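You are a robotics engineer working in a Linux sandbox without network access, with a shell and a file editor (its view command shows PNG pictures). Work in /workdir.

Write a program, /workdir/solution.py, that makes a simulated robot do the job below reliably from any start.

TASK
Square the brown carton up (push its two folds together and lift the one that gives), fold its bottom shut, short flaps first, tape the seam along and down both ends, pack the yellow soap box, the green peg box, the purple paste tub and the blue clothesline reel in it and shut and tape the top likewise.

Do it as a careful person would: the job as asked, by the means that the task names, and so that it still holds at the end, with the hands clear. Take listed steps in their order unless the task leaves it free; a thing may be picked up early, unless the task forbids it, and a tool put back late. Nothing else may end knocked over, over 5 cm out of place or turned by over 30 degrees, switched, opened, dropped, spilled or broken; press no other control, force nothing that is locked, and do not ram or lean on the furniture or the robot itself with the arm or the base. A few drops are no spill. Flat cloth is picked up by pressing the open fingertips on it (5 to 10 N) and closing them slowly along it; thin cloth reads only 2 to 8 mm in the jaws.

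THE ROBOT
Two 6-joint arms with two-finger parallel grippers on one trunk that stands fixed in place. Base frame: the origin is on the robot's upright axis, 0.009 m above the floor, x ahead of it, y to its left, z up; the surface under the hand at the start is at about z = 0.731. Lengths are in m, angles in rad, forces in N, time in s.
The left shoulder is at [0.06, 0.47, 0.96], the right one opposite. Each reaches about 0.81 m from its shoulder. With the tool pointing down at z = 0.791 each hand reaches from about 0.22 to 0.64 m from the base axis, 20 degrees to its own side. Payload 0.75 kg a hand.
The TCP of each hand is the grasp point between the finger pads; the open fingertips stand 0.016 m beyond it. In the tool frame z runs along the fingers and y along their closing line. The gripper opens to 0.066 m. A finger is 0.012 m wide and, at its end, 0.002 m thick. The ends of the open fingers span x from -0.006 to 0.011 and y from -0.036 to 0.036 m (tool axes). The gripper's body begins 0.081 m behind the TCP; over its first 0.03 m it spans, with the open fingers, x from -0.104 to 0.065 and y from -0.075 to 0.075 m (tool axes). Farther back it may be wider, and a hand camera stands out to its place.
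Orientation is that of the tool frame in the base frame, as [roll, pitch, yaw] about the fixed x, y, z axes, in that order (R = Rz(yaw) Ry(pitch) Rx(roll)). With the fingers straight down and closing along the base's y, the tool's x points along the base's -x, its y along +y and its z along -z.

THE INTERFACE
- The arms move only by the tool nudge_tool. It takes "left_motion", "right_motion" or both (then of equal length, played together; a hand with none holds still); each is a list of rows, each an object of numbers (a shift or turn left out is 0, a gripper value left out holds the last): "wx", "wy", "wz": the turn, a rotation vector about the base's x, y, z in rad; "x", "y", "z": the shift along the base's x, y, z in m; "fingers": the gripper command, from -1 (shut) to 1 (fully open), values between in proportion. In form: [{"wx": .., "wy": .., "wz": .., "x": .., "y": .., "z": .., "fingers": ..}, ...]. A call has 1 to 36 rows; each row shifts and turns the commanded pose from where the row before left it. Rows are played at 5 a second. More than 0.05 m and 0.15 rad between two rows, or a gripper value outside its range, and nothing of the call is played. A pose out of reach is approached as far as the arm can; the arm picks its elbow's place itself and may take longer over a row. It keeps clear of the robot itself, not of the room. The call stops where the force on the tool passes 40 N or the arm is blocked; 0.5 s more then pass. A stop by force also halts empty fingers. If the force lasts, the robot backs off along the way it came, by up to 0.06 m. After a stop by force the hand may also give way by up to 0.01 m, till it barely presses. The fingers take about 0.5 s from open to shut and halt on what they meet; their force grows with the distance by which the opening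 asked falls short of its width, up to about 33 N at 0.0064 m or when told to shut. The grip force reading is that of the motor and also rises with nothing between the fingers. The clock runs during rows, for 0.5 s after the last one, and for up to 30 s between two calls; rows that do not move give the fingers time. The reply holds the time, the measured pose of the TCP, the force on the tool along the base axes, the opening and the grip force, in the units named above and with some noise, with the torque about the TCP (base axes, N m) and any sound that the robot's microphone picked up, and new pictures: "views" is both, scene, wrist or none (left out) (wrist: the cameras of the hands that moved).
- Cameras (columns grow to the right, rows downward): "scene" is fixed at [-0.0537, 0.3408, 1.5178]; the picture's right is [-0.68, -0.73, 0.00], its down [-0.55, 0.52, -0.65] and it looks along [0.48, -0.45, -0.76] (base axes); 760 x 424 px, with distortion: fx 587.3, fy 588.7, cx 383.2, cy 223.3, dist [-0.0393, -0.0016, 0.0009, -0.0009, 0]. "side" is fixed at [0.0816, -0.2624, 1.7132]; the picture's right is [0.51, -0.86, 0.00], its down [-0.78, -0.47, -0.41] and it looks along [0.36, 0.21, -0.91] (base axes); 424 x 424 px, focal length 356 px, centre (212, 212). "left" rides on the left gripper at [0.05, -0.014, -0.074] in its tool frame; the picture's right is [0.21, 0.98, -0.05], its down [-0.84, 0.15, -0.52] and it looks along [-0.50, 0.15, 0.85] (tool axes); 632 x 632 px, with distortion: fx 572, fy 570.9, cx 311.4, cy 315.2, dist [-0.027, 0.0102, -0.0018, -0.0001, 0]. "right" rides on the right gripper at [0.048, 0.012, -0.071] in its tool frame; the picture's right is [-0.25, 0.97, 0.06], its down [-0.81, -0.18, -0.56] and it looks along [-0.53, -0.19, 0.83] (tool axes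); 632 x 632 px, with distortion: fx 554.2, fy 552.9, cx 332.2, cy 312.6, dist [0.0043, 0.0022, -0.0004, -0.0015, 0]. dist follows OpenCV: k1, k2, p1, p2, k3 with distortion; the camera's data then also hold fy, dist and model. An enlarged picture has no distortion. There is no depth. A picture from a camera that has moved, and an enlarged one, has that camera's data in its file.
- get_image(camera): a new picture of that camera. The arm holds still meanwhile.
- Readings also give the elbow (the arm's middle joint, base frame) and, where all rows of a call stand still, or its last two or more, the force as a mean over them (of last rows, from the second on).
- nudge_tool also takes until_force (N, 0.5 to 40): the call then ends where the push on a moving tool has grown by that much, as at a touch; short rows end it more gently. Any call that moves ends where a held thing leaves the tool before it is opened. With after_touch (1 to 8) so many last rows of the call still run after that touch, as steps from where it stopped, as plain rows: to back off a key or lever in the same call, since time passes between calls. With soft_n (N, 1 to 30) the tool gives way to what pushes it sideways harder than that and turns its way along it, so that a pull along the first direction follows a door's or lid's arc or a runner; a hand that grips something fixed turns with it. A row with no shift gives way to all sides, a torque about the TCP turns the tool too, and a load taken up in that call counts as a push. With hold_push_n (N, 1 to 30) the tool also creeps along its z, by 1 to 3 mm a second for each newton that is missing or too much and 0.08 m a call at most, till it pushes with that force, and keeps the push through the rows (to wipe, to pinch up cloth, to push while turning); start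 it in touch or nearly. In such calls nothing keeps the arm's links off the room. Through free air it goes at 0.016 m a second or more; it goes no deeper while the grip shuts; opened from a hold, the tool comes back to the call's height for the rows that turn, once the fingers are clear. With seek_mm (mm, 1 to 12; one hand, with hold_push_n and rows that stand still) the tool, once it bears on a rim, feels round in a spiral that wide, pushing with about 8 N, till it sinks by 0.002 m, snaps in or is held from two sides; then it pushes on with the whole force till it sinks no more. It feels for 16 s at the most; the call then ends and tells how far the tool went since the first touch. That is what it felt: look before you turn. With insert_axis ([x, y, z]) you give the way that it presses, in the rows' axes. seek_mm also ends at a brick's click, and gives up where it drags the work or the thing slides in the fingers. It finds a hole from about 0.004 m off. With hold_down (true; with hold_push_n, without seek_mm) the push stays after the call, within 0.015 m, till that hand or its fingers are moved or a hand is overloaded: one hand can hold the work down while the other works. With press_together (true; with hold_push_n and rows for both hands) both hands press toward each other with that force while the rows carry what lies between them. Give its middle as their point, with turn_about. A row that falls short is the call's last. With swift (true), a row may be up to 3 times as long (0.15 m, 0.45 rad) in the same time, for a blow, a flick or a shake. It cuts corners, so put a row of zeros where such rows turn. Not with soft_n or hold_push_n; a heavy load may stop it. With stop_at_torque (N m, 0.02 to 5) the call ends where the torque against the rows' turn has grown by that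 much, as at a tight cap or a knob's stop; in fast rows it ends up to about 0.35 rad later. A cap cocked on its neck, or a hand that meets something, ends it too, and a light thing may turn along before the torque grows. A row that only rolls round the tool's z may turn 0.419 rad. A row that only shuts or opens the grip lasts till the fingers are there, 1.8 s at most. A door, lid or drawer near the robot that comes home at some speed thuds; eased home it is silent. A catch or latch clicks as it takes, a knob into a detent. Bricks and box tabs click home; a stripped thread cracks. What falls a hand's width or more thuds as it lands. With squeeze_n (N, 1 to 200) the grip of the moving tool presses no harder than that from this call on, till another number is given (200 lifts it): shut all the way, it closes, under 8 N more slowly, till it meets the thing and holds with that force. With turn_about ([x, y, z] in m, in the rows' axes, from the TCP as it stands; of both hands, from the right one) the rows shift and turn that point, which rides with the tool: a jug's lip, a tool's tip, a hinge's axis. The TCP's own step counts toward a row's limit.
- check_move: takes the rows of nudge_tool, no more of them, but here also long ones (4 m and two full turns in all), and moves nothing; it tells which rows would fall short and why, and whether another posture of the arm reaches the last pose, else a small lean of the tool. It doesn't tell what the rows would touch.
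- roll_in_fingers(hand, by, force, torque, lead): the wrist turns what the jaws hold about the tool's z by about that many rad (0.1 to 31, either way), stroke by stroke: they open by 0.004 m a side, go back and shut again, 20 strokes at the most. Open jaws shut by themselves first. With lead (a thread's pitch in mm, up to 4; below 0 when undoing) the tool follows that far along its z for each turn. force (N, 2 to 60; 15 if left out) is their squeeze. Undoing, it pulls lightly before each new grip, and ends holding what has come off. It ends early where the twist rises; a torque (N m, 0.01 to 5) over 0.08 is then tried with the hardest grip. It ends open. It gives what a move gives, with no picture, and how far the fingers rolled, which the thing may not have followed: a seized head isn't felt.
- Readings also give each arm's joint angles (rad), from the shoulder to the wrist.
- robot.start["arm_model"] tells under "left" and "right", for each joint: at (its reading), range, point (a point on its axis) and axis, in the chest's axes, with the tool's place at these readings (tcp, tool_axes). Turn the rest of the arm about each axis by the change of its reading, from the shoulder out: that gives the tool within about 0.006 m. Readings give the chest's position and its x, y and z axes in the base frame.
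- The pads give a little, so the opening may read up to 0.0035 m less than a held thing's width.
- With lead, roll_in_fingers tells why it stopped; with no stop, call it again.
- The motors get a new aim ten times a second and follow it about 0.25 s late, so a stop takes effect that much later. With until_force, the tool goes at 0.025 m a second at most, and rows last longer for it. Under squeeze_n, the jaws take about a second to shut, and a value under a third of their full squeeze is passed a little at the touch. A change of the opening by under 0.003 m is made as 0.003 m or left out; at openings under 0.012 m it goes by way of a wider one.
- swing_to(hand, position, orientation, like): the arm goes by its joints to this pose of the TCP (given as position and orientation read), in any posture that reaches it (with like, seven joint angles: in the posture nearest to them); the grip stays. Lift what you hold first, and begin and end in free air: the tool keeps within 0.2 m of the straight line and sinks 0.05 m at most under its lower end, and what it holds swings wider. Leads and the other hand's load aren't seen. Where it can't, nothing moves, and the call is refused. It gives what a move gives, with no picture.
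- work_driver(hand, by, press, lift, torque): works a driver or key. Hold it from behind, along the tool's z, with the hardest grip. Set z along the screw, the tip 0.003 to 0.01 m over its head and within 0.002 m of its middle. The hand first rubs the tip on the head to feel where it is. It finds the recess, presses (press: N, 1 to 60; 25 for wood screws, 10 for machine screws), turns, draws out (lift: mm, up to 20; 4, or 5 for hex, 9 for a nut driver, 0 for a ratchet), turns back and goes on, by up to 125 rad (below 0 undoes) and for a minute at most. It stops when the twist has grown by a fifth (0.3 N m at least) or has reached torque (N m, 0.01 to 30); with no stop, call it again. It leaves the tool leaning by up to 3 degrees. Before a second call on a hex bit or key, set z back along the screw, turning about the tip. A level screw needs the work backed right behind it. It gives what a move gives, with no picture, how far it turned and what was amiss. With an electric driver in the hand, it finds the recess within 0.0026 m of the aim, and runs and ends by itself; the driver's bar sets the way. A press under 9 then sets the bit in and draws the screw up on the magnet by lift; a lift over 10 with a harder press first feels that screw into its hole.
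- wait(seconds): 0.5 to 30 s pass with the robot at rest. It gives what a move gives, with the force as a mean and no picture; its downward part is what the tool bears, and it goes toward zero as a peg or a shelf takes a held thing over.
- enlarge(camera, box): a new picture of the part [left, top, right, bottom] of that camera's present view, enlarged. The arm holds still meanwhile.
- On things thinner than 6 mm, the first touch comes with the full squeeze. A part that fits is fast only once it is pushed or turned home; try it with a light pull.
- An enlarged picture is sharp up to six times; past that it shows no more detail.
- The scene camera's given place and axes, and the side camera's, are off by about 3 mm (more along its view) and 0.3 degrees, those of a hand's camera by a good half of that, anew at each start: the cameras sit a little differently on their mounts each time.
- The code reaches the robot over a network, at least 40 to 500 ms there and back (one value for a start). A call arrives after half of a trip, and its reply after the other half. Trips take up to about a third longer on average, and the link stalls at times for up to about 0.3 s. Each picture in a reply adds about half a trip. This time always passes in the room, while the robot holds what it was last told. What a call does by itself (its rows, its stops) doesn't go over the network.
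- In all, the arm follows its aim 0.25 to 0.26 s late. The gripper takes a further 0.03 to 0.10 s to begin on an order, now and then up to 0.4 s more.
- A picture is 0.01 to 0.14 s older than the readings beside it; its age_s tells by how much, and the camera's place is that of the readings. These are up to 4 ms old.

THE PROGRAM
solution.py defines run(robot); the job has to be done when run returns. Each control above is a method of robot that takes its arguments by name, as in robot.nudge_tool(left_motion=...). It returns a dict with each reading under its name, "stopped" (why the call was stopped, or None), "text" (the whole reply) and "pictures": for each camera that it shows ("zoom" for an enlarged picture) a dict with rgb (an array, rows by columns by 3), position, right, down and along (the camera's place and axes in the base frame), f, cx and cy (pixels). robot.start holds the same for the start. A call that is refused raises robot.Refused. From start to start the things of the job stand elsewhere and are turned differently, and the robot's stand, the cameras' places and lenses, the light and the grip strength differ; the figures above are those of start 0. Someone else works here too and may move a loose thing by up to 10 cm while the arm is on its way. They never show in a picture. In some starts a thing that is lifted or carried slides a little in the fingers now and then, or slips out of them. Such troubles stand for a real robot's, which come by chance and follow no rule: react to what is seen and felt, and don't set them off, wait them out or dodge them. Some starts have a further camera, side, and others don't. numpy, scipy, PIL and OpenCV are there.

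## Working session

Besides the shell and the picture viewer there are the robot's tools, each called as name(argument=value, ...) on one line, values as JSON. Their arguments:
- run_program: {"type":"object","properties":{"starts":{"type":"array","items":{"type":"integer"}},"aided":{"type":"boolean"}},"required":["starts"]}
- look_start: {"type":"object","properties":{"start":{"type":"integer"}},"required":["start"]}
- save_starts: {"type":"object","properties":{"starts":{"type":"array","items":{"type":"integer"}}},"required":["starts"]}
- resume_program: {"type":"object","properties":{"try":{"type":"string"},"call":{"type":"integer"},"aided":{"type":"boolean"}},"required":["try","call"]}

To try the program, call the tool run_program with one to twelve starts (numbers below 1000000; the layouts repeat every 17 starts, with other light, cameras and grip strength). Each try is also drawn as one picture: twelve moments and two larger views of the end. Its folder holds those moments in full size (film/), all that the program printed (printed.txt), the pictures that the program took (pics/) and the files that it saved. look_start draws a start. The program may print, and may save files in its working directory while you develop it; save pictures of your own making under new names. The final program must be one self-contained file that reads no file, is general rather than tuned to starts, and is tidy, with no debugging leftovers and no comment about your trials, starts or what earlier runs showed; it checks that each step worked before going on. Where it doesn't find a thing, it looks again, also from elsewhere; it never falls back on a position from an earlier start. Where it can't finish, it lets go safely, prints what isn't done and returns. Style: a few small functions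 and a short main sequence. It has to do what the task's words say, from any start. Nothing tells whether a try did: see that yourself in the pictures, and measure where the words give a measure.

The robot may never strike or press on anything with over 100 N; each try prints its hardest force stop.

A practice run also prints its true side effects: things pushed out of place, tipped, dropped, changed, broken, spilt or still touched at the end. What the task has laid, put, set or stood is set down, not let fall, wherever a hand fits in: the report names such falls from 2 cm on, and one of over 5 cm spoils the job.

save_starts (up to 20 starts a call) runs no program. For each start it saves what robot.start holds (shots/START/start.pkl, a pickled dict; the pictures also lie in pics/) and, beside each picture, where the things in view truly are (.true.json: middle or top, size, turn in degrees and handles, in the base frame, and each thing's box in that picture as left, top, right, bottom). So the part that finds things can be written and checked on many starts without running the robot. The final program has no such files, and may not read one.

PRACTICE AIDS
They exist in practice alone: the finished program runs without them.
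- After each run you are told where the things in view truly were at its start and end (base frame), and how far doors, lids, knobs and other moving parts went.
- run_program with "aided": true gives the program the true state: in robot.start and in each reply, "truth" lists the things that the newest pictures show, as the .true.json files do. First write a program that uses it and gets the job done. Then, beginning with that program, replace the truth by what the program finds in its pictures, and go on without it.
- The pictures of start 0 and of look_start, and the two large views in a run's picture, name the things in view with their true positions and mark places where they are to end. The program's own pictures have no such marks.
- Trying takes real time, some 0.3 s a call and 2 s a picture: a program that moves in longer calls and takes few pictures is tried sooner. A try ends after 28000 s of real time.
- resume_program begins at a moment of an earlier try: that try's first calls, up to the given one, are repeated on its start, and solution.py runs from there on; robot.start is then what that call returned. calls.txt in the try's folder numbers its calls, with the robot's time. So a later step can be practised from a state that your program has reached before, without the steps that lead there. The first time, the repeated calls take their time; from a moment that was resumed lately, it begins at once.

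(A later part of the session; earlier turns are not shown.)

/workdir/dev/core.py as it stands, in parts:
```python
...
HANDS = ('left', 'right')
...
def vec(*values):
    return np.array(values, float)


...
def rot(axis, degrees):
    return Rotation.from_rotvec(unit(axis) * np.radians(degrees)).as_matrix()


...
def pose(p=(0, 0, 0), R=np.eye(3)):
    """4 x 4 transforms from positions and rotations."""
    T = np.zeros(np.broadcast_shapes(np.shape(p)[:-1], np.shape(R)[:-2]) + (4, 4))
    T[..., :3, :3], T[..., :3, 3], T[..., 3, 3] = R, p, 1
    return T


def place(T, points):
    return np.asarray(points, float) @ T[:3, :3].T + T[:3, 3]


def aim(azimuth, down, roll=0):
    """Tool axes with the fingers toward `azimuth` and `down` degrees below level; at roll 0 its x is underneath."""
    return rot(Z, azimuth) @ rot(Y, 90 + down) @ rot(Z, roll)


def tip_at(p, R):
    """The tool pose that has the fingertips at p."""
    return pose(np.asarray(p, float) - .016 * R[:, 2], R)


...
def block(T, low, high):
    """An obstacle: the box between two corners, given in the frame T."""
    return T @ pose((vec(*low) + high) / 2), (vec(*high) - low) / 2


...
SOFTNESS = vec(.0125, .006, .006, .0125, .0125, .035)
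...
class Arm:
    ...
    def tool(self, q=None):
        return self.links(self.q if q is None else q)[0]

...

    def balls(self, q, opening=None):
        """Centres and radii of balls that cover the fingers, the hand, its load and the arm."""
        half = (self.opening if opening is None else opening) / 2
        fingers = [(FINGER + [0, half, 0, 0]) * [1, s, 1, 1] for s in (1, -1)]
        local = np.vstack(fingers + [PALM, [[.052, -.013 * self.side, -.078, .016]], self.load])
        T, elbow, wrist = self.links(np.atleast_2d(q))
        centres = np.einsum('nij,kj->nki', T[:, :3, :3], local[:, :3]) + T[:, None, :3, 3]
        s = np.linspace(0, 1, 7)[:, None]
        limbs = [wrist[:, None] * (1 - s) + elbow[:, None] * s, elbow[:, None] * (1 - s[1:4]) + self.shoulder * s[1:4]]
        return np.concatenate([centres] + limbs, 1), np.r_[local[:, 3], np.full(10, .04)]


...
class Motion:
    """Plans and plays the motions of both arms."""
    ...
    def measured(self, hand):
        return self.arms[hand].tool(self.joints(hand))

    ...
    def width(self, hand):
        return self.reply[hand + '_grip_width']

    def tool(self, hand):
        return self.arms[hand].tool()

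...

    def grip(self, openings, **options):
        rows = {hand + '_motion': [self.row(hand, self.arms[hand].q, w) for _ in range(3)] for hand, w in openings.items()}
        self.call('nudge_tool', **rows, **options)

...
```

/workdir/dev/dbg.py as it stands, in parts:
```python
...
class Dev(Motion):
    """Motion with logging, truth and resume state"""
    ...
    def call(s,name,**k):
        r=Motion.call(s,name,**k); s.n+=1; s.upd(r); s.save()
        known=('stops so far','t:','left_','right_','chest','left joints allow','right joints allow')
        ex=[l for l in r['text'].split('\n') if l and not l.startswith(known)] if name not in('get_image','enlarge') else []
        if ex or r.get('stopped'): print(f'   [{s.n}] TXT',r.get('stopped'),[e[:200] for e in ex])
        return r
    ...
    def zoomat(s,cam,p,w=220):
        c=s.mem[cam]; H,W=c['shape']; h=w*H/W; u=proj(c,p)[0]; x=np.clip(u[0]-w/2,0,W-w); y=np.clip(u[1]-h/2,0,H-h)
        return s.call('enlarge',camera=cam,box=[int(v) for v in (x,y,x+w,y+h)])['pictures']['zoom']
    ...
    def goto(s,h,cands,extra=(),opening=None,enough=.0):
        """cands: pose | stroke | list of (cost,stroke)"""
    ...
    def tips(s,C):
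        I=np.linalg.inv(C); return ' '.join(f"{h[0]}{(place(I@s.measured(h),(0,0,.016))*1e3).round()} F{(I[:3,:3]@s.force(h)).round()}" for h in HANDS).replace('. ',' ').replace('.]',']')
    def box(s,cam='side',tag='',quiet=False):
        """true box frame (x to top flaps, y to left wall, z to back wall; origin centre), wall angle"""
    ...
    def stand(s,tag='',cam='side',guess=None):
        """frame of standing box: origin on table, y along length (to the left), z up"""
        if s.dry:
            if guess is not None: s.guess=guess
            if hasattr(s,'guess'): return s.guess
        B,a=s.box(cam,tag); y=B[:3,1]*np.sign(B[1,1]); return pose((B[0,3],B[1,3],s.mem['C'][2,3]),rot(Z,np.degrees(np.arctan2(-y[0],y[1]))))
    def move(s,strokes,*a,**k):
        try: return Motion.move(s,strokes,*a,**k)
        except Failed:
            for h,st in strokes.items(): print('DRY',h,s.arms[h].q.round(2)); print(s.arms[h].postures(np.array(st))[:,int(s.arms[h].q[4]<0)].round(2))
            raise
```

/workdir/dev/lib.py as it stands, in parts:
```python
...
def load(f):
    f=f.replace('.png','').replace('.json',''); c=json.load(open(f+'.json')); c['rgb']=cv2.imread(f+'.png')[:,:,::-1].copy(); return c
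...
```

```bash
cd /workdir && ls runs/042*/ runs/042*/pics && cat runs/042*/printed.txt | cut -c1-220 && cat dev/dry.py && cat dev/m && cat runs/042*/calls.txt | tail -50 | cut -c1-150
```

```text
runs/042_start5/:
calls.txt
film
film.png
pics
printed.txt
solution.py
st

runs/042_start5/pics:
070_side.json
070_side.png
071_side.json
071_side.png
074_side.json
074_side.png
076_side.json
076_side.png
078_side.json
078_side.png
081_side.json
081_side.png
084_side.json
084_side.png
087_side.json
087_side.png
096_side.json
096_side.png
098_side.json
098_side.png
100_side.json
100_side.png
102_side.json
102_side.png
105_side.json
105_side.png
109_side.json
109_side.png
112_side.json
112_side.png
   52  a 89.3 [ 0.416 -0.158  0.904] x [-0.07 -0.02 -1.  ] y [ 0.04  1.   -0.02] B: f0 b-3 l-0 r0 T: b0 l-0 r-0 | l[  9 276  85] F[ 2 -1 -2] r[100   8 104] F[-10  -5  -6]
   55 air a 87.5 [ 0.4   -0.154  0.89 ] x [ 0.1   0.04 -0.99] y [-0.49  0.87 -0.02] B: f0 b-2 l-0 r0 T: b0 l-0 r-0 | l[148 397 132] F[ 2 -4  1] r[ 80   4 119] F[-10  -0  -4]
   57 leg a 87.5 [ 0.391 -0.156  0.88 ] x [ 0.01 -0.01 -1.  ] y [-0.48  0.87 -0.01] B: f0 b3 l-0 r0 T: b0 l-0 r-0 | l[155 395 141] F[ 3 -3 -0] r[ 87   3 111] F[11 -0  3]
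   59 leg a 89.5 [ 0.389 -0.152  0.88 ] x [ 0. -0. -1.] y [-0.49  0.87 -0.01] B: f0 b3 l-0 r0 T: b0 l-0 r-0 | l[158 389 142] F[ 3 -3  0] r[ 87   5 110] F[ 9 -1  1]
   61 leg a 90.4 [ 0.389 -0.151  0.88 ] x [ 0.01 -0.01 -1.  ] y [-0.49  0.87 -0.01] B: f0 b3 l-0 r0 T: b0 l-0 r-0 | l[158 388 142] F[ 2 -3  0] r[ 87   6 110] F[11 -1  2]
   64 down a 90.3 [ 0.391 -0.148  0.881] x [-0.   -0.01 -1.  ] y [-0.49  0.87 -0.01] | l[155 386 141] F[ 3 -4  2] r[ 91   6 110] F[-10  -2   2]
   67 free a 89.9 [ 0.391 -0.149  0.879] x [ 0.  0. -1.] y [-0.5   0.87  0.  ] | l[158 386 143] F[ 2 -3  1] r[ 98   6 149] F[ 8 -0  2]
   74 40 a 89.4 [ 0.392 -0.151  0.879] x [-0. -0. -1.] y [-0.5   0.87 -0.  ] B: f0 b1 l35 r31 T: f0 l-0 r0 | l[ -1  66 125] F[-1 11  2] r[  1 -63 119] F[ 7 -6  3]
   76 70 a 86.3 [ 0.363 -0.068  0.897] x [ 0.06 -0.17 -0.98] y [-0.38  0.91 -0.18] B: f-1 b1 l45 r2 T: f-5 b6 r0 | l[-23 -19  79] F[-3 -7 14] r[  -3 -104   66] F[6 2 2]
   78 90 a 87.6 [ 0.365 -0.076  0.891] x [ 0.03 -0.11 -0.99] y [-0.33  0.94 -0.11] B: f1 b1 l48 r35 T: f-6 b9 r0 | l[-19 -23  99] F[-3 -9 24] r[  5 -86  40] F[3 0 8]
   80 wedge a 86.2 [ 0.369 -0.075  0.89 ] x [ 0.03 -0.1  -0.99] y [-0.36  0.93 -0.11] B: f-1 b-0 l48 r37 T: f-7 b9 r0 | l[-23 -22 100] F[-3 -7 26] r[  6 -87  38] F[-4 -6  3]
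   82 left off a 84.2 [ 0.345 -0.034  0.88 ] x [ 0.   -0.01 -1.  ] y [-0.31  0.95 -0.01] B: f-2 b-0 l24 r15 T: f0 b1 r0 | l[-21   9  97] F[ 1 -7  7] r[  17 -122   46] F[-1 -1  3]
   86 pinch a 76.9 [ 0.334 -0.025  0.879] x [-0.  0. -1.] y [0.02 1.   0.  ] B: f1 b-0 l-45 r0 T: b5 l-1 r-0 | l[ 67 109 127] F[-0  3  6] r[  67 -116   48] F[ 0 -1  2]
   88 12 a 76.9 [ 0.327 -0.027  0.879] x [ 0. -0. -1.] y [ 0.01  1.   -0.  ] B: f1 b-0 l-48 r0 T: b3 l-1 r-0 | l[ 63 110 121] F[ 5 -1  2] r[  74 -115   48] F[-0  0  1]
DRY left [-0.64  0.17  2.22 -2.31  0.81  2.81]
[[-0.7   0.16  2.26 -2.45  0.8   3.12]]
Traceback (most recent call last):
  File "solution.py", line 29, in run
    for a in (12,24,36): m.move(dict(left=[E(a)]),.04); m.box(tag=a)
                         ~~~~~~^^^^^^^^^^^^^^^^^^^^^^^
  File "/workdir/dev/dbg.py", line 104, in move
    try: return Motion.move(s,strokes,*a,**k)
                ~~~~~~~~~~~^^^^^^^^^^^^^^^^^^
  File "/workdir/dev/core.py", line 278, in move
    raise Failed('a pose is out of reach')
core.Failed: a pose is out of reach
"""dry.py START | dry.py START RUN CALL : kinematic dry run of solution.py"""
import sys,pickle,json,glob,runpy,os; sys.path.insert(0,'/workdir/dev')
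from core import *
class Fake:
    class Refused(Exception): pass
    def __init__(s,n,st=None):
        s.start=pickle.load(open(f'/workdir/shots/{n}/start.pkl','rb')); T={}
        for f in glob.glob(f'/workdir/shots/{n}/pics/*.true.json'):
            t=json.load(open(f))
            for x in (t if isinstance(t,list) else t['things']): T[x['name']]=x
        s.start['truth']=list(T.values()); s.a={h:Arm(h) for h in HANDS}
        for h,a in s.a.items(): q=np.delete(s.start[h+'_joint angles'],2)*a.signs; a.q=q-a.droop(q); a.sent=a.tool()
        if st:
            d=pickle.load(open(glob.glob(f'/workdir/runs/{st[0]}*/st/{st[1]}.pkl')[0],'rb')); s.start.update(d['reply']); s.start['truth']=list(d['T'].values())
            for h,a in s.a.items(): a.q=d['arms'][h]['q']-d['arms'][h]['offset']; a.sent=d['arms'][h]['sent']
        s.r=dict(s.start,text='',stopped=None)
    def out(s):
        for h,a in s.a.items():
            q=a.q+a.droop(a.q); T=a.tool(q); s.r[h+'_position']=T[:3,3]; s.r[h+'_orientation']=Rotation.from_matrix(T[:3,:3]).as_euler('xyz'); s.r[h+'_joint angles']=np.insert(q*a.signs,2,0)
        return dict(s.r)
    def nudge_tool(s,**k):
        for h,a in s.a.items():
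            rows=k.get(h+'_motion',[]); assert len(rows)<=36
            for r in rows:
                d=vec(*[r.get(c,0) for c in 'xyz']); w=vec(*[r.get('w'+c,0) for c in 'xyz']); assert np.linalg.norm(d)<=.05 and np.linalg.norm(w)<=.15,(d,w)
                a.sent=pose(a.sent[:3,3]+d,Rotation.from_rotvec(w).as_matrix()@a.sent[:3,:3]); p=a.trace(a.sent[None],a.q)
                if p is not None: a.q=p[0]
                if 'fingers' in r: s.r[h+'_grip_width']=round((r['fingers']+1)*.033,4)
        s.r['t']+=.5+.2*max(len(k.get(h+'_motion',[])) for h in HANDS)
        return s.out()
    def swing_to(s,hand,position,orientation,like=None):
        a=s.a[hand]; a.sent=pose(position,Rotation.from_euler('xyz',orientation).as_matrix()); a.q=a.trace(a.sent[None],np.delete(like,2)*a.signs)[0]; return s.out()
    def get_image(s,camera): return s.out()
    def wait(s,seconds): return s.out()
    def enlarge(s,camera,box): r=s.out(); r['pictures']=dict(zoom=r['pictures'][camera]); return r
os.makedirs('/tmp/dry',exist_ok=True); os.chdir('/tmp/dry')
runpy.run_path('/workdir/solution.py')['run'](Fake(int(sys.argv[1]),sys.argv[2:] or None))
#!/bin/bash
# m cols scale [glob...] : montage of newest run's pictures into pics/a.png
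d=$(ls -d /workdir/runs/* | tail -1); [ -n "$R" ] && d=$(ls -d /workdir/runs/$R* | tail -1); cd $d/pics; c=$1; s=$2; shift; shift
if [ $# -eq 0 ]; then f=$(ls *.png | grep -v '^000'); else f=$(ls $@); fi
python3 /workdir/dev/mont.py /workdir/pics/a.png $c $s $f
39 153.1 s nudge_tool
40 153.3 s get_image
41 153.7 s get_image
42 155.3 s nudge_tool
43 155.5 s get_image
44 157.8 s nudge_tool
45 158.0 s get_image
46 162.1 s nudge_tool
47 162.3 s get_image
48 164.6 s nudge_tool
49 164.8 s get_image
50 167.1 s nudge_tool
51 167.3 s get_image
52 167.6 s get_image
53 170.0 s nudge_tool
54 172.1 s nudge_tool
55 172.3 s get_image
56 173.6 s nudge_tool
57 173.8 s get_image
58 175.1 s nudge_tool
59 175.3 s get_image
60 176.3 s nudge_tool
61 176.5 s get_image
62 177.6 s nudge_tool
63 178.9 s nudge_tool
64 179.2 s get_image
65 181.4 s nudge_tool
66 183.1 s nudge_tool
67 183.4 s get_image
68 185.0 s nudge_tool
69 190.7 s nudge_tool
70 192.7 s nudge_tool
71 197.6 s nudge_tool
72 199.6 s nudge_tool
73 203.0 s nudge_tool
74 203.2 s get_image
75 208.5 s nudge_tool
76 208.7 s get_image
77 211.6 s nudge_tool
78 211.8 s get_image
79 213.3 s nudge_tool
80 213.6 s get_image
81 215.2 s nudge_tool
82 215.4 s get_image
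83 221.9 s nudge_tool
84 223.7 s nudge_tool
85 225.7 s nudge_tool
86 225.9 s get_image
87 227.7 s nudge_tool
88 227.9 s get_image
```

View /workdir/start0/pics/000_scene.png

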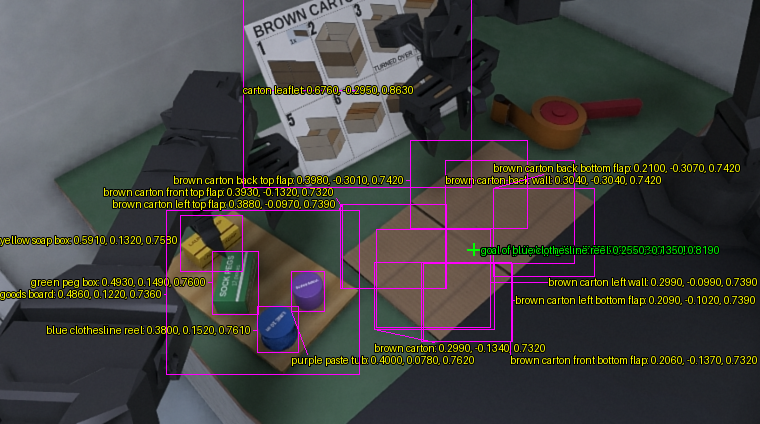

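```bash
cd /workdir && ls pics | head -50; R=042 dev/m 3 1.2 087_side.png 096_side.png 098_side.png 100_side.png 102_side.png 105_side.png
```

```text
a.png
b.png
layouts.png
m0.png
m1.png
```

View /workdir/pics/a.png

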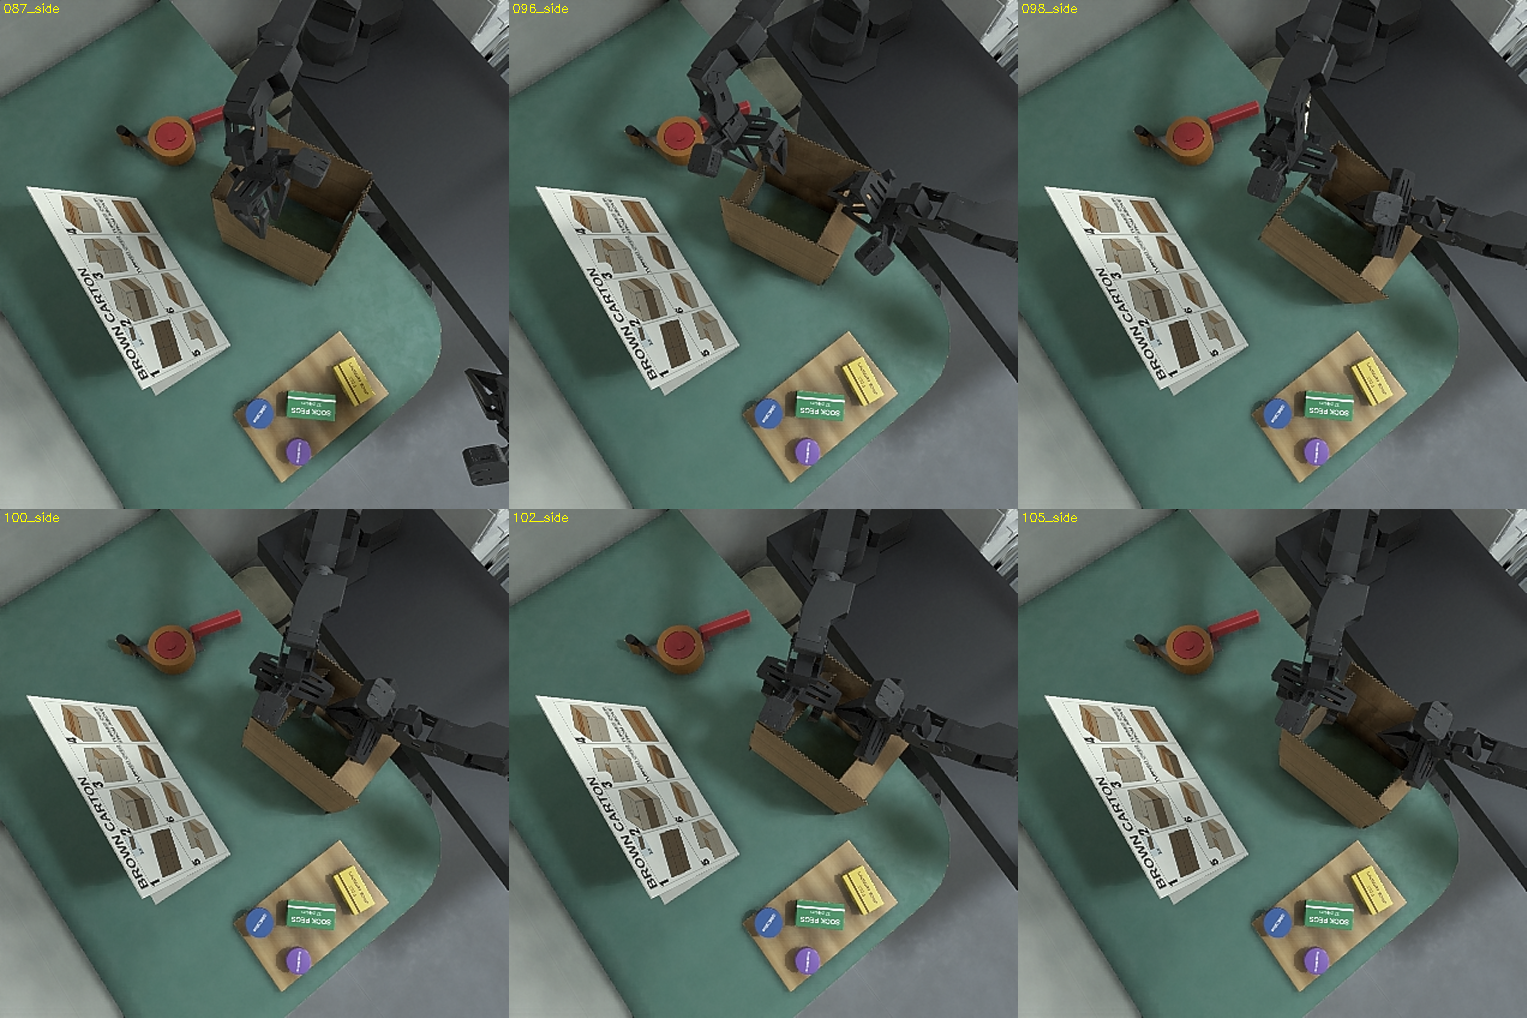

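```bash
cd /workdir && python3 - <<'E'
import json
t=json.load(open('shots/5/pics/'+[f for f in __import__('os').listdir('shots/5/pics') if 'scene' in f and 'true' in f][0]))
for x in (t if isinstance(t,list) else t['things']):
    if 'left bottom' in x['name'] or 'tape' in x['name'] or x['name']=='brown carton' or 'reel' in x['name']: print(x)
E
cat > solution.py <<'E'
import sys; sys.path.insert(0,'/workdir/dev')
from dbg import *
def run(robot):
    m=Dev(robot,('042',67)); zt=m.mem['C'][2,3]; I=np.interp
    S=m.stand('free',guess=pose((.391,-.149,zt),rot(Z,30)))
    bx=[block(S,(-.09,-.125,0),(.09,.125,.275))]
    def F(h,a,off=.003):
        s=m.arms[h].side
        if s<0: r=I(a,(0,70,90),(.066,.07,.075)); w=.066; R=rot(Y,I(a,(0,90),(0,-8)))@aim(90,I(a,(0,30,90),(28,50,90)),90)
        else: r=I(a,(0,55,85),(.064,.064,.042)); w=.035; R=aim(-90,I(a,(0,25,50,90),(28,45,45,30)),-90)
        p=vec(0,.12*s,.1835)+rot(X,s*a)@vec(0,s*off,r)
        return S@tip_at(p+R[:,1]*np.sign(R[:,1]@vec(0,-s,1))*w/2,R)
    W=S@tip_at((.006,0,.1875-.008),rot(Y,-8)@aim(90,90,90))
    for h in HANDS: m.goto(h,[F(h,0,.04)]+[F(h,a) for a in (0,30,60,90)],bx,.035 if h=='left' else .066)
    m.move({h:[F(h,0)] for h in HANDS},.05); m.move({h:[F(h,a) for a in (10,20,30,40)] for h in HANDS},.05); m.box(tag=40)
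    m.move({h:[F(h,a) for a in (50,60,70)] for h in HANDS},.05); m.box(tag=70)
    m.move({h:[F(h,a) for a in (80,95)] for h in HANDS},.05); m.box(tag=90)
    m.move(dict(right=[W]),.03); m.box(tag='wedge')
    m.move(dict(left=[pose(S[:3,:3]@vec(0,.08,.03))@F('left',90)])); S=m.stand('left off')
    def E(a,out=0): return S@pose((.085,0,.1875),rot(Y,-a))@tip_at((.002,.097+out,.062),aim(-90,10,0))
    m.goto('left',[E(0,.05),E(0),E(36),E(72)],bx,.04); m.move(dict(left=[E(0)]),.06); m.grip(dict(left=0)); m.box(tag='pinch')
    for a in (12,24,36): m.move(dict(left=[E(a)]),.04); m.box(tag=a)
    m.zoomat('scene',S[:3,3]+.2*Z,300)
    m.move(dict(right=[pose(.05*Z-.02*S[:3,0])@W,S@tip_at((-.04,0,.3),rot(Y,-30)@aim(90,90,90))]),.08); m.box(tag='right off')
    def L(a,off=.003): return S@tip_at(vec(-.085,.06,.1875)+rot(Y,a)@vec(-off,0,I(a,(50,90),(.065,.04))),aim(0,I(a,(0,90),(45,55)),0))
    m.goto('right',[L(0,.03),L(0),L(45),L(90)],bx,0)
    m.move(dict(right=[L(a) for a in (0,12,24,36)]),.05); m.box(tag='near 36')
    m.move(dict(right=[L(a) for a in (48,60,72,90)],left=[E(a) for a in (48,60,72)]),.05); m.box(tag='near 90')
    m.zoomat('scene',S[:3,3]+.2*Z,300)
E
dev/d 5 042 67
```

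```text
{'name': 'brown carton', 'centre': [0.429, -0.085, 0.744], 'size': [0.24, 0.101, 0.004], 'yaw': -92.0, 'tilt': 0, 'foot_top_z': [0.742, 0.746]}
{'name': 'blue clothesline reel', 'centre': [0.656, 0.163, 0.774], 'size': [0.057, 0.057, 0.037], 'yaw': 21.0, 'tilt': 0, 'foot_top_z': [0.755, 0.792], 'box': [391, 144, 412, 169]}
{'name': 'brown carton left bottom flap', 'centre': [0.341, -0.047, 0.751], 'handles': [[0.305, -0.073, 0.752]], 'moves': 'turns', 'axis': [-0.04, -1.0, 0.03], 'pivot': [0.384, -0.049, 0.751], 'now': 0.0, 'shut_open': [90.0, 0.0], 'box': [296, 234, 356, 303]}
[[-1.11  0.13  1.95  1.76  0.06  2.93]
 [-1.1   0.23  1.79  0.97  0.06 -2.57]
 [-1.1   0.42  1.35  0.06  0.58 -1.66]
 [-1.09  0.49  1.36  0.08  0.44 -1.68]
 [-1.1   0.46  1.64  1.62  0.04  3.07]]
  File "/workdir/dev/dry.py", line 37, in <module>
    runpy.run_path('/workdir/solution.py')['run'](Fake(int(sys.argv[1]),sys.argv[2:] or None))
  File "/workdir/solution.py", line 14, in run
    for h in HANDS: m.goto(h,[F(h,0,.04)]+[F(h,a) for a in (0,30,60,90)],bx,.035 if h=='left' else .066)
  File "/workdir/dev/dbg.py", line 70, in goto
    raise Failed('unreachable '+h)
core.Failed: unreachable left
```

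```bash
cd /workdir && sed -i 's/R=aim(-90,I(a,(0,25,50,90),(28,45,45,30)),-90)/R=aim(-105,I(a,(0,25,50,90),(32,45,45,32)),-90)/' solution.py && dev/d 5 042 67
```

```text
   goto left cand [0] cost 0.81 [-0.99  0.15  1.87 -1.11  0.3  -0.3 ] [-1.    0.48  1.58 -1.24  0.28 -0.17]
   goto right cand [0] cost 0.07 [ 0.06  0.54  1.24  0.97  1.86 -0.42] [ 0.76  0.29  1.58 -0.04  1.14  0.25]
   goto left cand [0] cost 0.09 [-0.86  0.25  2.09  0.32 -0.61 -0.23] [-1.13  0.52  1.92 -0.33 -0.84  1.47]
   goto right cand [0] cost 0.04 [ 1.29 -0.29  2.26 -0.83  0.73  1.28] [ 1.08  0.02  2.07 -0.57  0.59  0.96]
```

resume_program(try="042_start5", call=67, aided=true)

```text
start 5: the program ran to its end; ended at 246 s after 38 calls; force stops 0; side effects: parcel back bottom is still touched; parcel front bottom is still touched; picture: runs/043_start5/film.png
truly, at the start (base frame, m): brown carton middle [0.429, -0.085, 0.744], turned -92.0 degrees; yellow soap box middle [0.455, 0.213, 0.772], turned 85.0 degrees; brown carton inside top [0.385, -0.084, 0.831], turned -92.0 degrees; green peg box middle [0.558, 0.206, 0.774], turned -37.0 degrees; purple paste tub middle [0.629, 0.265, 0.774], turned 51.0 degrees; blue clothesline reel middle [0.656, 0.163, 0.774], turned 21.0 degrees; goods board middle [0.553, 0.207, 0.749], turned -85.0 degrees; brown carton left bottom flap middle [0.341, -0.047, 0.751], turned to 0.0 degrees (shut 90.0, open 0.0); brown carton front bottom flap middle [0.336, -0.082, 0.744], turned to 0.0 degrees (shut 90.0, open 0.0); brown carton back bottom flap middle [0.329, -0.252, 0.754], turned to 0.0 degrees (shut 90.0, open 0.0); brown carton left wall middle [0.431, -0.05, 0.751], turned to 2.0 degrees (shut 90.0, open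 0.0); brown carton right bottom flap middle [0.332, -0.287, 0.747], turned to -0.0 degrees (shut 90.0, open 0.0); brown carton back wall middle [0.423, -0.255, 0.754], turned to 178.0 degrees (shut 90.0, open 0.0); brown carton left top flap middle [0.52, -0.054, 0.751], turned to 0.0 degrees (shut 90.0, open 0.0); brown carton front top flap middle [0.523, -0.089, 0.744], turned to 0.0 degrees (shut 90.0, open 0.0); brown carton back top flap middle [0.517, -0.259, 0.754], turned to 0.0 degrees (shut 90.0, open 0.0)
truly, at the end (base frame, m): brown carton middle [0.388, -0.177, 0.879], turned -44.0 degrees; yellow soap box middle [0.455, 0.213, 0.772], turned 85.0 degrees; brown carton inside top [0.447, -0.115, 0.926], turned -44.0 degrees; green peg box middle [0.558, 0.206, 0.774], turned -37.0 degrees; purple paste tub middle [0.629, 0.265, 0.774], turned 51.0 degrees; blue clothesline reel middle [0.656, 0.163, 0.774], turned 21.0 degrees; brown carton left bottom flap middle [0.381, -0.055, 0.96], turned to 43.4 degrees (shut 90.0, open 0.0); brown carton front bottom flap middle [0.387, -0.178, 0.973], turned to 1.0 degrees (shut 90.0, open 0.0); brown carton back bottom flap middle [0.508, -0.061, 0.978], turned to 5.2 degrees (shut 90.0, open 0.0); brown carton left wall middle [0.362, -0.032, 0.882], turned to 87.7 degrees (shut 90.0, open 0.0); brown carton back wall middle [0.512, -0.056, 0.885], turned to 92.3 degrees (shut 90.0, open 0.0); brown carton left top flap middle [0.364, -0.03, 0.792], turned to -0.0 degrees (shut 90.0, open 0.0); brown carton front top flap middle [0.389, -0.176, 0.785], turned to -3.2 degrees (shut 90.0, open 0.0); brown carton right bottom flap middle [0.507, -0.17, 0.926], turned to 93.5 degrees (shut 90.0, open 0.0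); brown carton back top flap middle [0.514, -0.054, 0.791], turned to 1.4 degrees (shut 90.0, open 0.0); brown carton right wall middle [0.539, -0.2, 0.882], turned to 87.7 degrees (shut 90.0, open 0.0)
truly, parts that move: brown carton left bottom flap turns from 90 (shut) to 0 (open) degrees: 0 at the start, 0 to 79.8 on the way, 43.4 at the end; brown carton front bottom flap turns from 90 (shut) to 0 (open) degrees: 0 at the start, -0.2 to 1.1 on the way, 1 at the end; brown carton back bottom flap turns from 90 (shut) to 0 (open) degrees: 0 at the start, -2.7 to 5.2 on the way, 5.2 at the end; brown carton left wall turns from 90 (shut) to 0 (open) degrees: 2 at the start, 2 to 90.5 on the way, 87.7 at the end; brown carton right bottom flap turns from 90 (shut) to 0 (open) degrees: -0 at the start, -0 to 94.1 on the way, 93.5 at the end; brown carton back wall turns from 90 (shut) to 0 (open) degrees: 178 at the start, 89.5 to 178 on the way, 92.3 at the end; brown carton left top flap turns from 90 (shut) to 0 (open) degrees: 0 at the start, 0 to 0 on the way, -0 at the end; brown carton front top flap turns from 90 (shut) to 0 (open) degrees: 0 at the start, -3.2 to 4.1 on the way, -3.2 at the end
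   68 free a 89.9 [ 0.391 -0.149  0.879] x [ 0.  0. -1.] y [-0.5   0.87  0.  ] | l[158 386 143] F[ 3 -3  1] r[ 99   6 149] F[ 8 -0  1]
   75 40 a 88.8 [ 0.392 -0.151  0.879] x [-0. -0. -1.] y [-0.5   0.87 -0.  ] B: f0 b1 l35 r31 T: f1 l-0 r0 | l[ -5  73 119] F[ 0 12  1] r[  2 -63 119] F[ 6 -6  3]
   77 70 a 87.4 [ 0.39  -0.146  0.879] x [-0. -0. -1.] y [-0.49  0.87  0.  ] B: f-0 b-0 l64 r63 T: f1 l-0 r0 | l[-5 54 93] F[-1 -6  4] r[  3 -35  86] F[ 6 -2  4]
   79 90 a 87.7 [ 0.388 -0.143  0.879] x [-0. -0. -1.] y [-0.49  0.87 -0.  ] B: f-0 b-0 l79 r94 T: f0 l-0 r0 | l[-3 59 77] F[-1 -5  3] r[  4 -27  48] F[ 1 -3  5]
   81 wedge a 87.7 [ 0.388 -0.142  0.879] x [ 0.  0. -1.] y [-0.49  0.87  0.  ] B: f-0 b-0 l80 r94 T: f0 b1 l-0 | l[-4 59 77] F[-0 -4  2] r[  7 -14  46] F[-7 -3  1]
   83 left off a 87.7 [ 0.388 -0.141  0.879] x [ 0. -0. -1.] y [-0.49  0.87 -0.  ] B: f-0 b-0 l43 r94 T: f0 b1 r0 | l[ -5 139  95] F[-1 -6 -1] r[  7 -12  46] F[-6 -2  2]
   89 pinch a 87.7 [ 0.388 -0.141  0.879] x [-0. -0. -1.] y [-0.49  0.87 -0.  ] B: f-0 b1 l43 r94 T: f0 b1 r0 | l[ 89  95 120] F[0 4 2] r[  8 -12  46] F[-6 -3  1]
   91 12 a 87.7 [ 0.388 -0.142  0.879] x [ 0. -0. -1.] y [-0.49  0.87 -0.  ] B: f-0 b5 l43 r94 T: f1 b1 r0 | l[ 83  95 120] F[ 4 -1  2] r[  8 -12  46] F[-5 -2  1]
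   93 24 a 87.7 [ 0.383 -0.147  0.879] x [-0. -0. -1.] y [-0.53  0.85 -0.  ] B: f-0 b5 l43 r94 T: f2 b1 r0 | l[ 82  94 118] F[4 1 4] r[ 13 -10  46] F[-6 -2  2]
   95 36 a 87.7 [ 0.379 -0.154  0.879] x [ 0.01  0.   -1.  ] y [-0.58  0.81 -0.  ] B: f-0 b5 l43 r94 T: f2 b1 r0 | l[ 82  94 118] F[3 4 7] r[21 -7 46] F[-5 -1  2]
   98 right off a 87.7 [ 0.377 -0.155  0.879] x [ 0.    0.01 -1.  ] y [-0.58  0.81  0.  ] B: f-0 b5 l43 r94 T: f4 b1 l-0 | l[ 82  94 118] F[2 3 7] r[-21   8 164] F[5 1 1]
   102 near 36 a 87.7 [ 0.432 -0.127  0.879] x [-0. -0. -1.] y [-0.68  0.73  0.  ] B: f1 b5 l43 r94 T: f-3 b3 l-0 | l[ 82  94 118] F[13  1  5] r[-86  94  97] F[-21  -1  -0]
   [103] TXT stopped in row 11 (left hand): the arm was blocked; the commanded pose is now the measured one ['stopped in row 11 (left hand): the arm was blocked; the commanded pose is now the measured one']
   104 near 90 a 87.7 [ 0.45  -0.116  0.882] x [ 0.02  0.03 -1.  ] y [-0.73  0.69  0.  ] B: f1 b5 l43 r94 T: f-3 b1 l-0 | l[ 79  93 119] F[0 1 1] r[-90 101  65] F[ 1  1 -1]
```

```bash
cd /workdir && ls runs/043*/pics | grep png | tr '\n' ' '; dev/m 2 1 '*zoom*.png'
```

```text
088_side.png 089_side.png 098_side.png 100_side.png 102_side.png 104_side.png 106_side.png 113_side.png 115_side.png 118_side.png 120_side.png 121_zoom.png 123_side.png 128_side.png 130_side.png 131_zoom.png 
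```

View /workdir/pics/a.png

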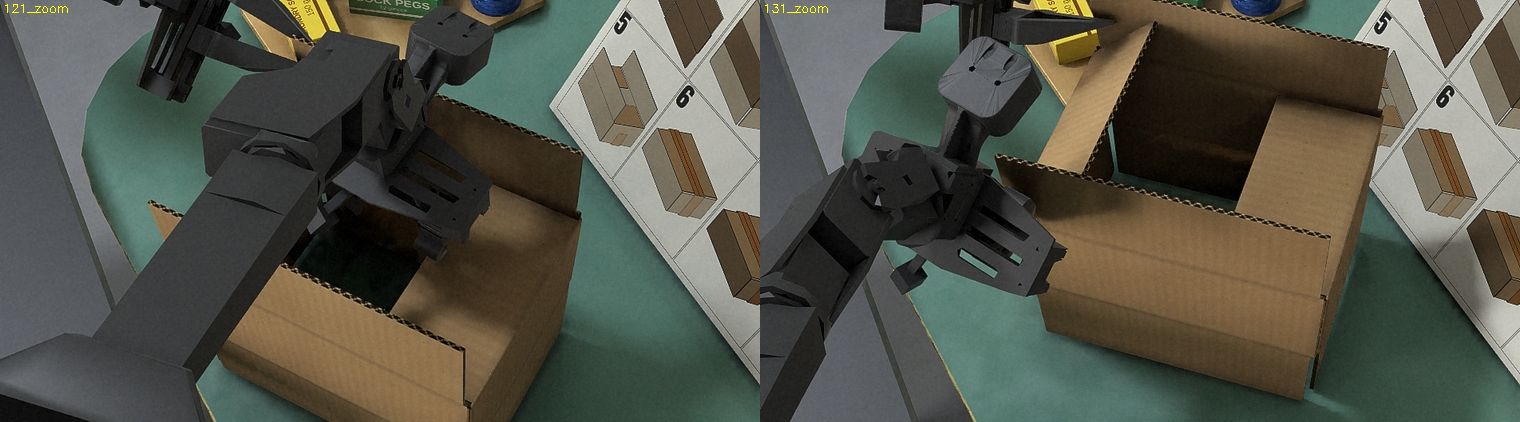

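```bash
cd /workdir
python3 - <<'E'
s=open('dev/core.py').read()
s=s.replace('''    def balls(self, q, opening=None):''','''    def give(self):
        """The matrix of how far the point of push yields to a newton."""
        points = self.tool(self.q + 1e-5 * np.eye(7, 6))[:, :3] @ np.r_[self.push_at, 1]
        J = (points[:6] - points[6]).T / 1e-5
        return J * SOFTNESS @ J.T

    def balls(self, q, opening=None):''')
s=s.replace('''    def grip(self, openings, **options):''','''    def lag(self, hand):
        """From where the point of push is to where it should be."""
        at = self.arms[hand].push_at
        return place(self.tool(hand), at) - place(self.measured(hand), at)

    def follow(self, strokes, limit=8., speed=.06, **options):
        """Moves pose by pose, each time adding the push, up to a limit, that makes up for the lag."""
        for i in range(max(map(len, strokes.values()))):
            push = {}
            for hand in strokes:
                arm = self.arms[hand]
                force = arm.push + .8 * np.linalg.solve(arm.give() + .0005 * np.eye(3), self.lag(hand))
                push[hand] = force * limit / max(limit, np.linalg.norm(force))
            if not self.move({hand: [s[min(i, len(s) - 1)]] for hand, s in strokes.items()}, speed, push=push, **options):
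                return False
        return True

    def grip(self, openings, **options):''')
open('dev/core.py','w').write(s)
s=open('dev/dbg.py').read()
s=s.replace("""F{(I[:3,:3]@s.force(h)).round()}" for""","""P{(I[:3,:3]@s.arms[h].push).round()+0}" for""")
open('dev/dbg.py','w').write(s)
s=open('solution.py').read()
a=s.index("    m.move({h:[F(h,0)]")
s=s[:a]+'''    O=np.zeros(3)
    m.move({h:[F(h,0)] for h in HANDS},.05); m.follow({h:[F(h,a) for a in (0,8,16,24,32,40)] for h in HANDS}); m.box(tag=40)
    m.follow({h:[F(h,a) for a in (50,60,70)] for h in HANDS}); m.box(tag=70)
    m.follow({h:[F(h,a) for a in (80,90,94)] for h in HANDS}); S=m.stand(90)
    W=S@tip_at((.006,0,.1875-.008),rot(Y,-8)@aim(90,90,90))
    m.follow(dict(right=[W]*3,left=[F('left',96)])); m.box(tag='wedge')
    m.move(dict(left=[pose(S[:3,:3]@vec(0,.08,.03))@F('left',90)]),push=dict(left=O)); S=m.stand('left off')
    def E(a,out=0): return S@pose((.085,0,.1875),rot(Y,-a))@tip_at((.002,.097+out,.062),aim(-90,10,0))
    m.goto('left',[E(0,.05),E(0),E(36),E(72)],bx,.04); m.follow(dict(left=[E(0)]*2)); m.grip(dict(left=0)); m.box(tag='pinch')
    for a in (12,24,36): m.follow(dict(left=[E(a-6),E(a)]),3); m.box(tag=a)
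    m.zoomat('scene',S[:3,3]+.2*Z,300)
    m.move(dict(right=[pose(.05*Z-.02*S[:3,0])@W,S@tip_at((-.04,0,.3),rot(Y,-30)@aim(90,90,90))]),.08,push=dict(right=O)); m.box(tag='right off')
    for a in (48,60,72): m.follow(dict(left=[E(a-6),E(a)]),3); m.box(tag=a)
    m.zoomat('scene',S[:3,3]+.2*Z,300)
'''
open('solution.py','w').write(s)
E
dev/d 5 042 67
```

```text
   goto left cand [0] cost 0.81 [-0.99  0.15  1.87 -1.11  0.3  -0.3 ] [-1.    0.48  1.58 -1.24  0.28 -0.17]
   goto right cand [0] cost 0.07 [ 0.06  0.54  1.24  0.97  1.86 -0.42] [ 0.76  0.29  1.58 -0.04  1.14  0.25]
   goto left cand [0] cost 0.09 [-0.86  0.25  2.09  0.32 -0.61 -0.23] [-1.13  0.52  1.92 -0.33 -0.84  1.47]
```

resume_program(try="042_start5", call=67, aided=true)

```text
start 5: the program ran to its end; ended at 245 s after 55 calls; force stops 0; side effects: parcel back bottom is still touched; picture: runs/044_start5/film.png
truly, at the start (base frame, m): brown carton middle [0.429, -0.085, 0.744], turned -92.0 degrees; yellow soap box middle [0.455, 0.213, 0.772], turned 85.0 degrees; brown carton inside top [0.385, -0.084, 0.831], turned -92.0 degrees; green peg box middle [0.558, 0.206, 0.774], turned -37.0 degrees; purple paste tub middle [0.629, 0.265, 0.774], turned 51.0 degrees; blue clothesline reel middle [0.656, 0.163, 0.774], turned 21.0 degrees; goods board middle [0.553, 0.207, 0.749], turned -85.0 degrees; brown carton left bottom flap middle [0.341, -0.047, 0.751], turned to 0.0 degrees (shut 90.0, open 0.0); brown carton front bottom flap middle [0.336, -0.082, 0.744], turned to 0.0 degrees (shut 90.0, open 0.0); brown carton back bottom flap middle [0.329, -0.252, 0.754], turned to 0.0 degrees (shut 90.0, open 0.0); brown carton left wall middle [0.431, -0.05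, 0.751], turned to 2.0 degrees (shut 90.0, open 0.0); brown carton right bottom flap middle [0.332, -0.287, 0.747], turned to -0.0 degrees (shut 90.0, open 0.0); brown carton back wall middle [0.423, -0.255, 0.754], turned to 178.0 degrees (shut 90.0, open 0.0); brown carton left top flap middle [0.52, -0.054, 0.751], turned to 0.0 degrees (shut 90.0, open 0.0); brown carton front top flap middle [0.523, -0.089, 0.744], turned to 0.0 degrees (shut 90.0, open 0.0); brown carton back top flap middle [0.517, -0.259, 0.754], turned to 0.0 degrees (shut 90.0, open 0.0)
truly, at the end (base frame, m): brown carton middle [0.286, -0.203, 0.875], turned -53.0 degrees; yellow soap box middle [0.455, 0.213, 0.772], turned 85.0 degrees; brown carton inside top [0.351, -0.154, 0.93], turned -53.0 degrees; green peg box middle [0.558, 0.206, 0.774], turned -37.0 degrees; purple paste tub middle [0.629, 0.265, 0.774], turned 51.0 degrees; blue clothesline reel middle [0.656, 0.163, 0.774], turned 21.0 degrees; brown carton left bottom flap middle [0.297, -0.091, 0.955], turned to 57.2 degrees (shut 90.0, open 0.0); brown carton back bottom flap middle [0.414, -0.114, 0.987], turned to 7.8 degrees (shut 90.0, open 0.0); brown carton front bottom flap middle [0.278, -0.21, 0.969], turned to 0.0 degrees (shut 90.0, open 0.0); brown carton left wall middle [0.283, -0.057, 0.885], turned to 87.7 degrees (shut 90.0, open 0.0); brown carton back wall middle [0.427, -0.104, 0.895], turned to 92.3 degrees (shut 90.0, open 0.0); brown carton right bottom flap middle [0.402, -0.219, 0.927], turned to 96.6 degrees (shut 90.0, open 0.0); brown carton left top flap middle [0.291, -0.05, 0.796], turned to -1.0 degrees (shut 90.0, open 0.0); brown carton right wall middle [0.431, -0.251, 0.885],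 turned to 87.7 degrees (shut 90.0, open 0.0); brown carton back top flap middle [0.435, -0.098, 0.802], turned to 0.7 degrees (shut 90.0, open 0.0); brown carton front top flap middle [0.301, -0.192, 0.784], turned to 10.1 degrees (shut 90.0, open 0.0)
truly, parts that move: brown carton left bottom flap turns from 90 (shut) to 0 (open) degrees: 0 at the start, 0 to 98.8 on the way, 57.2 at the end; brown carton front bottom flap turns from 90 (shut) to 0 (open) degrees: 0 at the start, 0 to 0 on the way, 0 at the end; brown carton back bottom flap turns from 90 (shut) to 0 (open) degrees: 0 at the start, 0 to 8.1 on the way, 7.8 at the end; brown carton left wall turns from 90 (shut) to 0 (open) degrees: 2 at the start, 2 to 89.9 on the way, 87.7 at the end; brown carton right bottom flap turns from 90 (shut) to 0 (open) degrees: -0 at the start, -0 to 97.1 on the way, 96.6 at the end; brown carton back wall turns from 90 (shut) to 0 (open) degrees: 178 at the start, 90.1 to 178 on the way, 92.3 at the end; brown carton left top flap turns from 90 (shut) to 0 (open) degrees: 0 at the start, -3.1 to 0 on the way, -1 at the end; brown carton front top flap turns from 90 (shut) to 0 (open) degrees: 0 at the start, 0 to 15.8 on the way, 10.1 at the end
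   68 free a 89.9 [ 0.391 -0.149  0.879] x [ 0.  0. -1.] y [-0.5   0.87  0.  ] | l[158 386 143] P[0 0 0] r[ 99   6 149] P[0 0 0]
   80 40 a 88.6 [ 0.392 -0.152  0.879] x [-0. -0. -1.] y [-0.49  0.87  0.  ] B: f0 b1 l38 r41 T: f1 l-0 r0 | l[ -3  73 112] P[ 0 -4 -3] r[ -0 -51 119] P[-1  5  0]
   84 70 a 87.8 [ 0.389 -0.147  0.879] x [-0. -0. -1.] y [-0.48  0.88 -0.  ] B: f0 b0 l76 r70 T: f1 l-0 r0 | l[-3 55 80] P[ 0 -3 -4] r[  1 -20  83] P[0 4 0]
   88 90 a 87.9 [ 0.387 -0.145  0.879] x [-0.  0. -1.] y [-0.48  0.88  0.  ] B: f0 b0 l92 r96 T: f1 b1 l-0 | l[-0 63 65] P[ 1  1 -4] r[  2 -15  44] P[ 0  2 -2]
   92 wedge a 87.7 [ 0.385 -0.14   0.879] x [ 0. -0. -1.] y [-0.48  0.88 -0.  ] B: f0 b0 l99 r97 T: f0 b1 l-0 | l[-1 64 60] P[ 0  0 -5] r[ 6 -4 42] P[ 0  1 -2]
   94 left off a 87.8 [ 0.379 -0.131  0.879] x [ 0.  0. -1.] y [-0.48  0.88 -0.  ] B: f0 b0 l56 r97 T: f0 b1 r0 | l[ -3 131  96] P[0 0 0] r[ 5 -9 42] P[ 0  1 -2]
   100 pinch a 87.7 [ 0.379 -0.131  0.879] x [ 0.  0. -1.] y [-0.48  0.88  0.  ] B: f0 b0 l56 r97 T: f1 b1 r0 | l[ 89  95 111] P[ 0 -1 -2] r[ 6 -9 42] P[ 0  1 -2]
   103 12 a 87.7 [ 0.379 -0.132  0.879] x [ 0. -0. -1.] y [-0.48  0.88 -0.  ] B: f0 b7 l56 r97 T: f1 b1 r0 | l[ 81  96 111] P[-1  3 -1] r[ 6 -9 42] P[ 0  1 -2]
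   106 24 a 87.7 [ 0.374 -0.136  0.879] x [ 0.  0. -1.] y [-0.51  0.86 -0.  ] B: f0 b8 l56 r97 T: f2 b1 r0 | l[ 82  96 111] P[-2  2  0] r[11 -8 42] P[ 0  1 -2]
   109 36 a 87.7 [ 0.371 -0.14   0.88 ] x [ 0.01  0.   -1.  ] y [-0.55  0.84 -0.  ] B: f0 b8 l56 r97 T: f2 b1 r0 | l[ 79  95 111] P[-3  1 -1] r[16 -9 42] P[ 0  1 -2]
   112 right off a 87.7 [ 0.361 -0.146  0.879] x [ 0.01  0.01 -1.  ] y [-0.55  0.83 -0.  ] B: f0 b8 l56 r97 T: f10 b1 l-0 | l[ 78  94 112] P[-3  1 -1] r[-16   6 164] P[0 0 0]
   115 48 a 87.6 [ 0.356 -0.15   0.88 ] x [ 0.03  0.02 -1.  ] y [-0.55  0.84  0.  ] B: f0 b8 l56 r97 T: f12 b1 l-0 | l[ 77  94 112] P[-1  0 -3] r[-10   6 163] P[0 0 0]
   118 60 a 87.6 [ 0.349 -0.155  0.88 ] x [ 0.05  0.04 -1.  ] y [-0.56  0.83 -0.  ] B: f0 b8 l57 r97 T: f16 b1 l-0 | l[ 73  93 114] P[ 0  0 -3] r[ -1   5 163] P[0 0 0]
   [120] TXT stopped in row 2 (left hand): the arm was blocked; the commanded pose is now the measured one ['stopped in row 2 (left hand): the arm was blocked; the commanded pose is now the measured one']
   121 72 a 87.7 [ 0.357 -0.154  0.885] x [ 0.09  0.07 -0.99] y [-0.61  0.8   0.  ] B: f0 b8 l57 r97 T: f10 b1 l-1 | l[ 67  93 116] P[0 0 0] r[ -7  10 158] P[0 0 0]
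```

```bash
cd /workdir
cat > solution.py <<'E'
import sys; sys.path.insert(0,'/workdir/dev')
from dbg import *
def run(robot):
    m=Dev(robot,('044',94)); zt=m.mem['C'][2,3]; I=np.interp; O=np.zeros(3)
    m.move(dict(right=[pose(.11*Z)@m.tool('right')],left=[pose((-.06,.15,.03))@m.tool('left')]),push=dict(right=O))
    S=m.stand('free',guess=pose((.379,-.131,zt),rot(Z,29)))
    def V(z,w=.066): return S@tip_at((0,.126-w/2,.1835+z),rot(Y,-15)@aim(90,90,90))
    m.move(dict(right=[V(.11),V(.06)])); m.follow(dict(right=[V(z) for z in (.05,.04,.02,0)])); m.box(tag=0)
    m.follow(dict(right=[V(z) for z in (-.015,-.03,-.045)])); m.box(tag=45)
    for w in (.055,.045,.035,.025):
        m.follow(dict(right=[V(-.045,w)]),grip=dict(right=w),squeeze_n=10); m.box(tag=(w,m.width('right'),m.reply['right_finger_force']))
    m.zoomat('scene',S[:3,3]+.2*Z,300)
    for i in range(3):
        m.move(dict(right=[V(-.045)]),grip=dict(right=.066),push=dict(right=O)); m.move(dict(right=[V(.05)])); S=m.stand('rest')
        m.follow(dict(right=[V(z) for z in (.02,0,-.02,-.045)])); m.follow(dict(right=[V(-.045,.025)]),grip=dict(right=.025)); m.box(tag=m.width('right'))
        if i==1: m.call('wait',seconds=30); m.call('wait',seconds=30)
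E
dev/d 5 044 94
```

```text
(no output)
```

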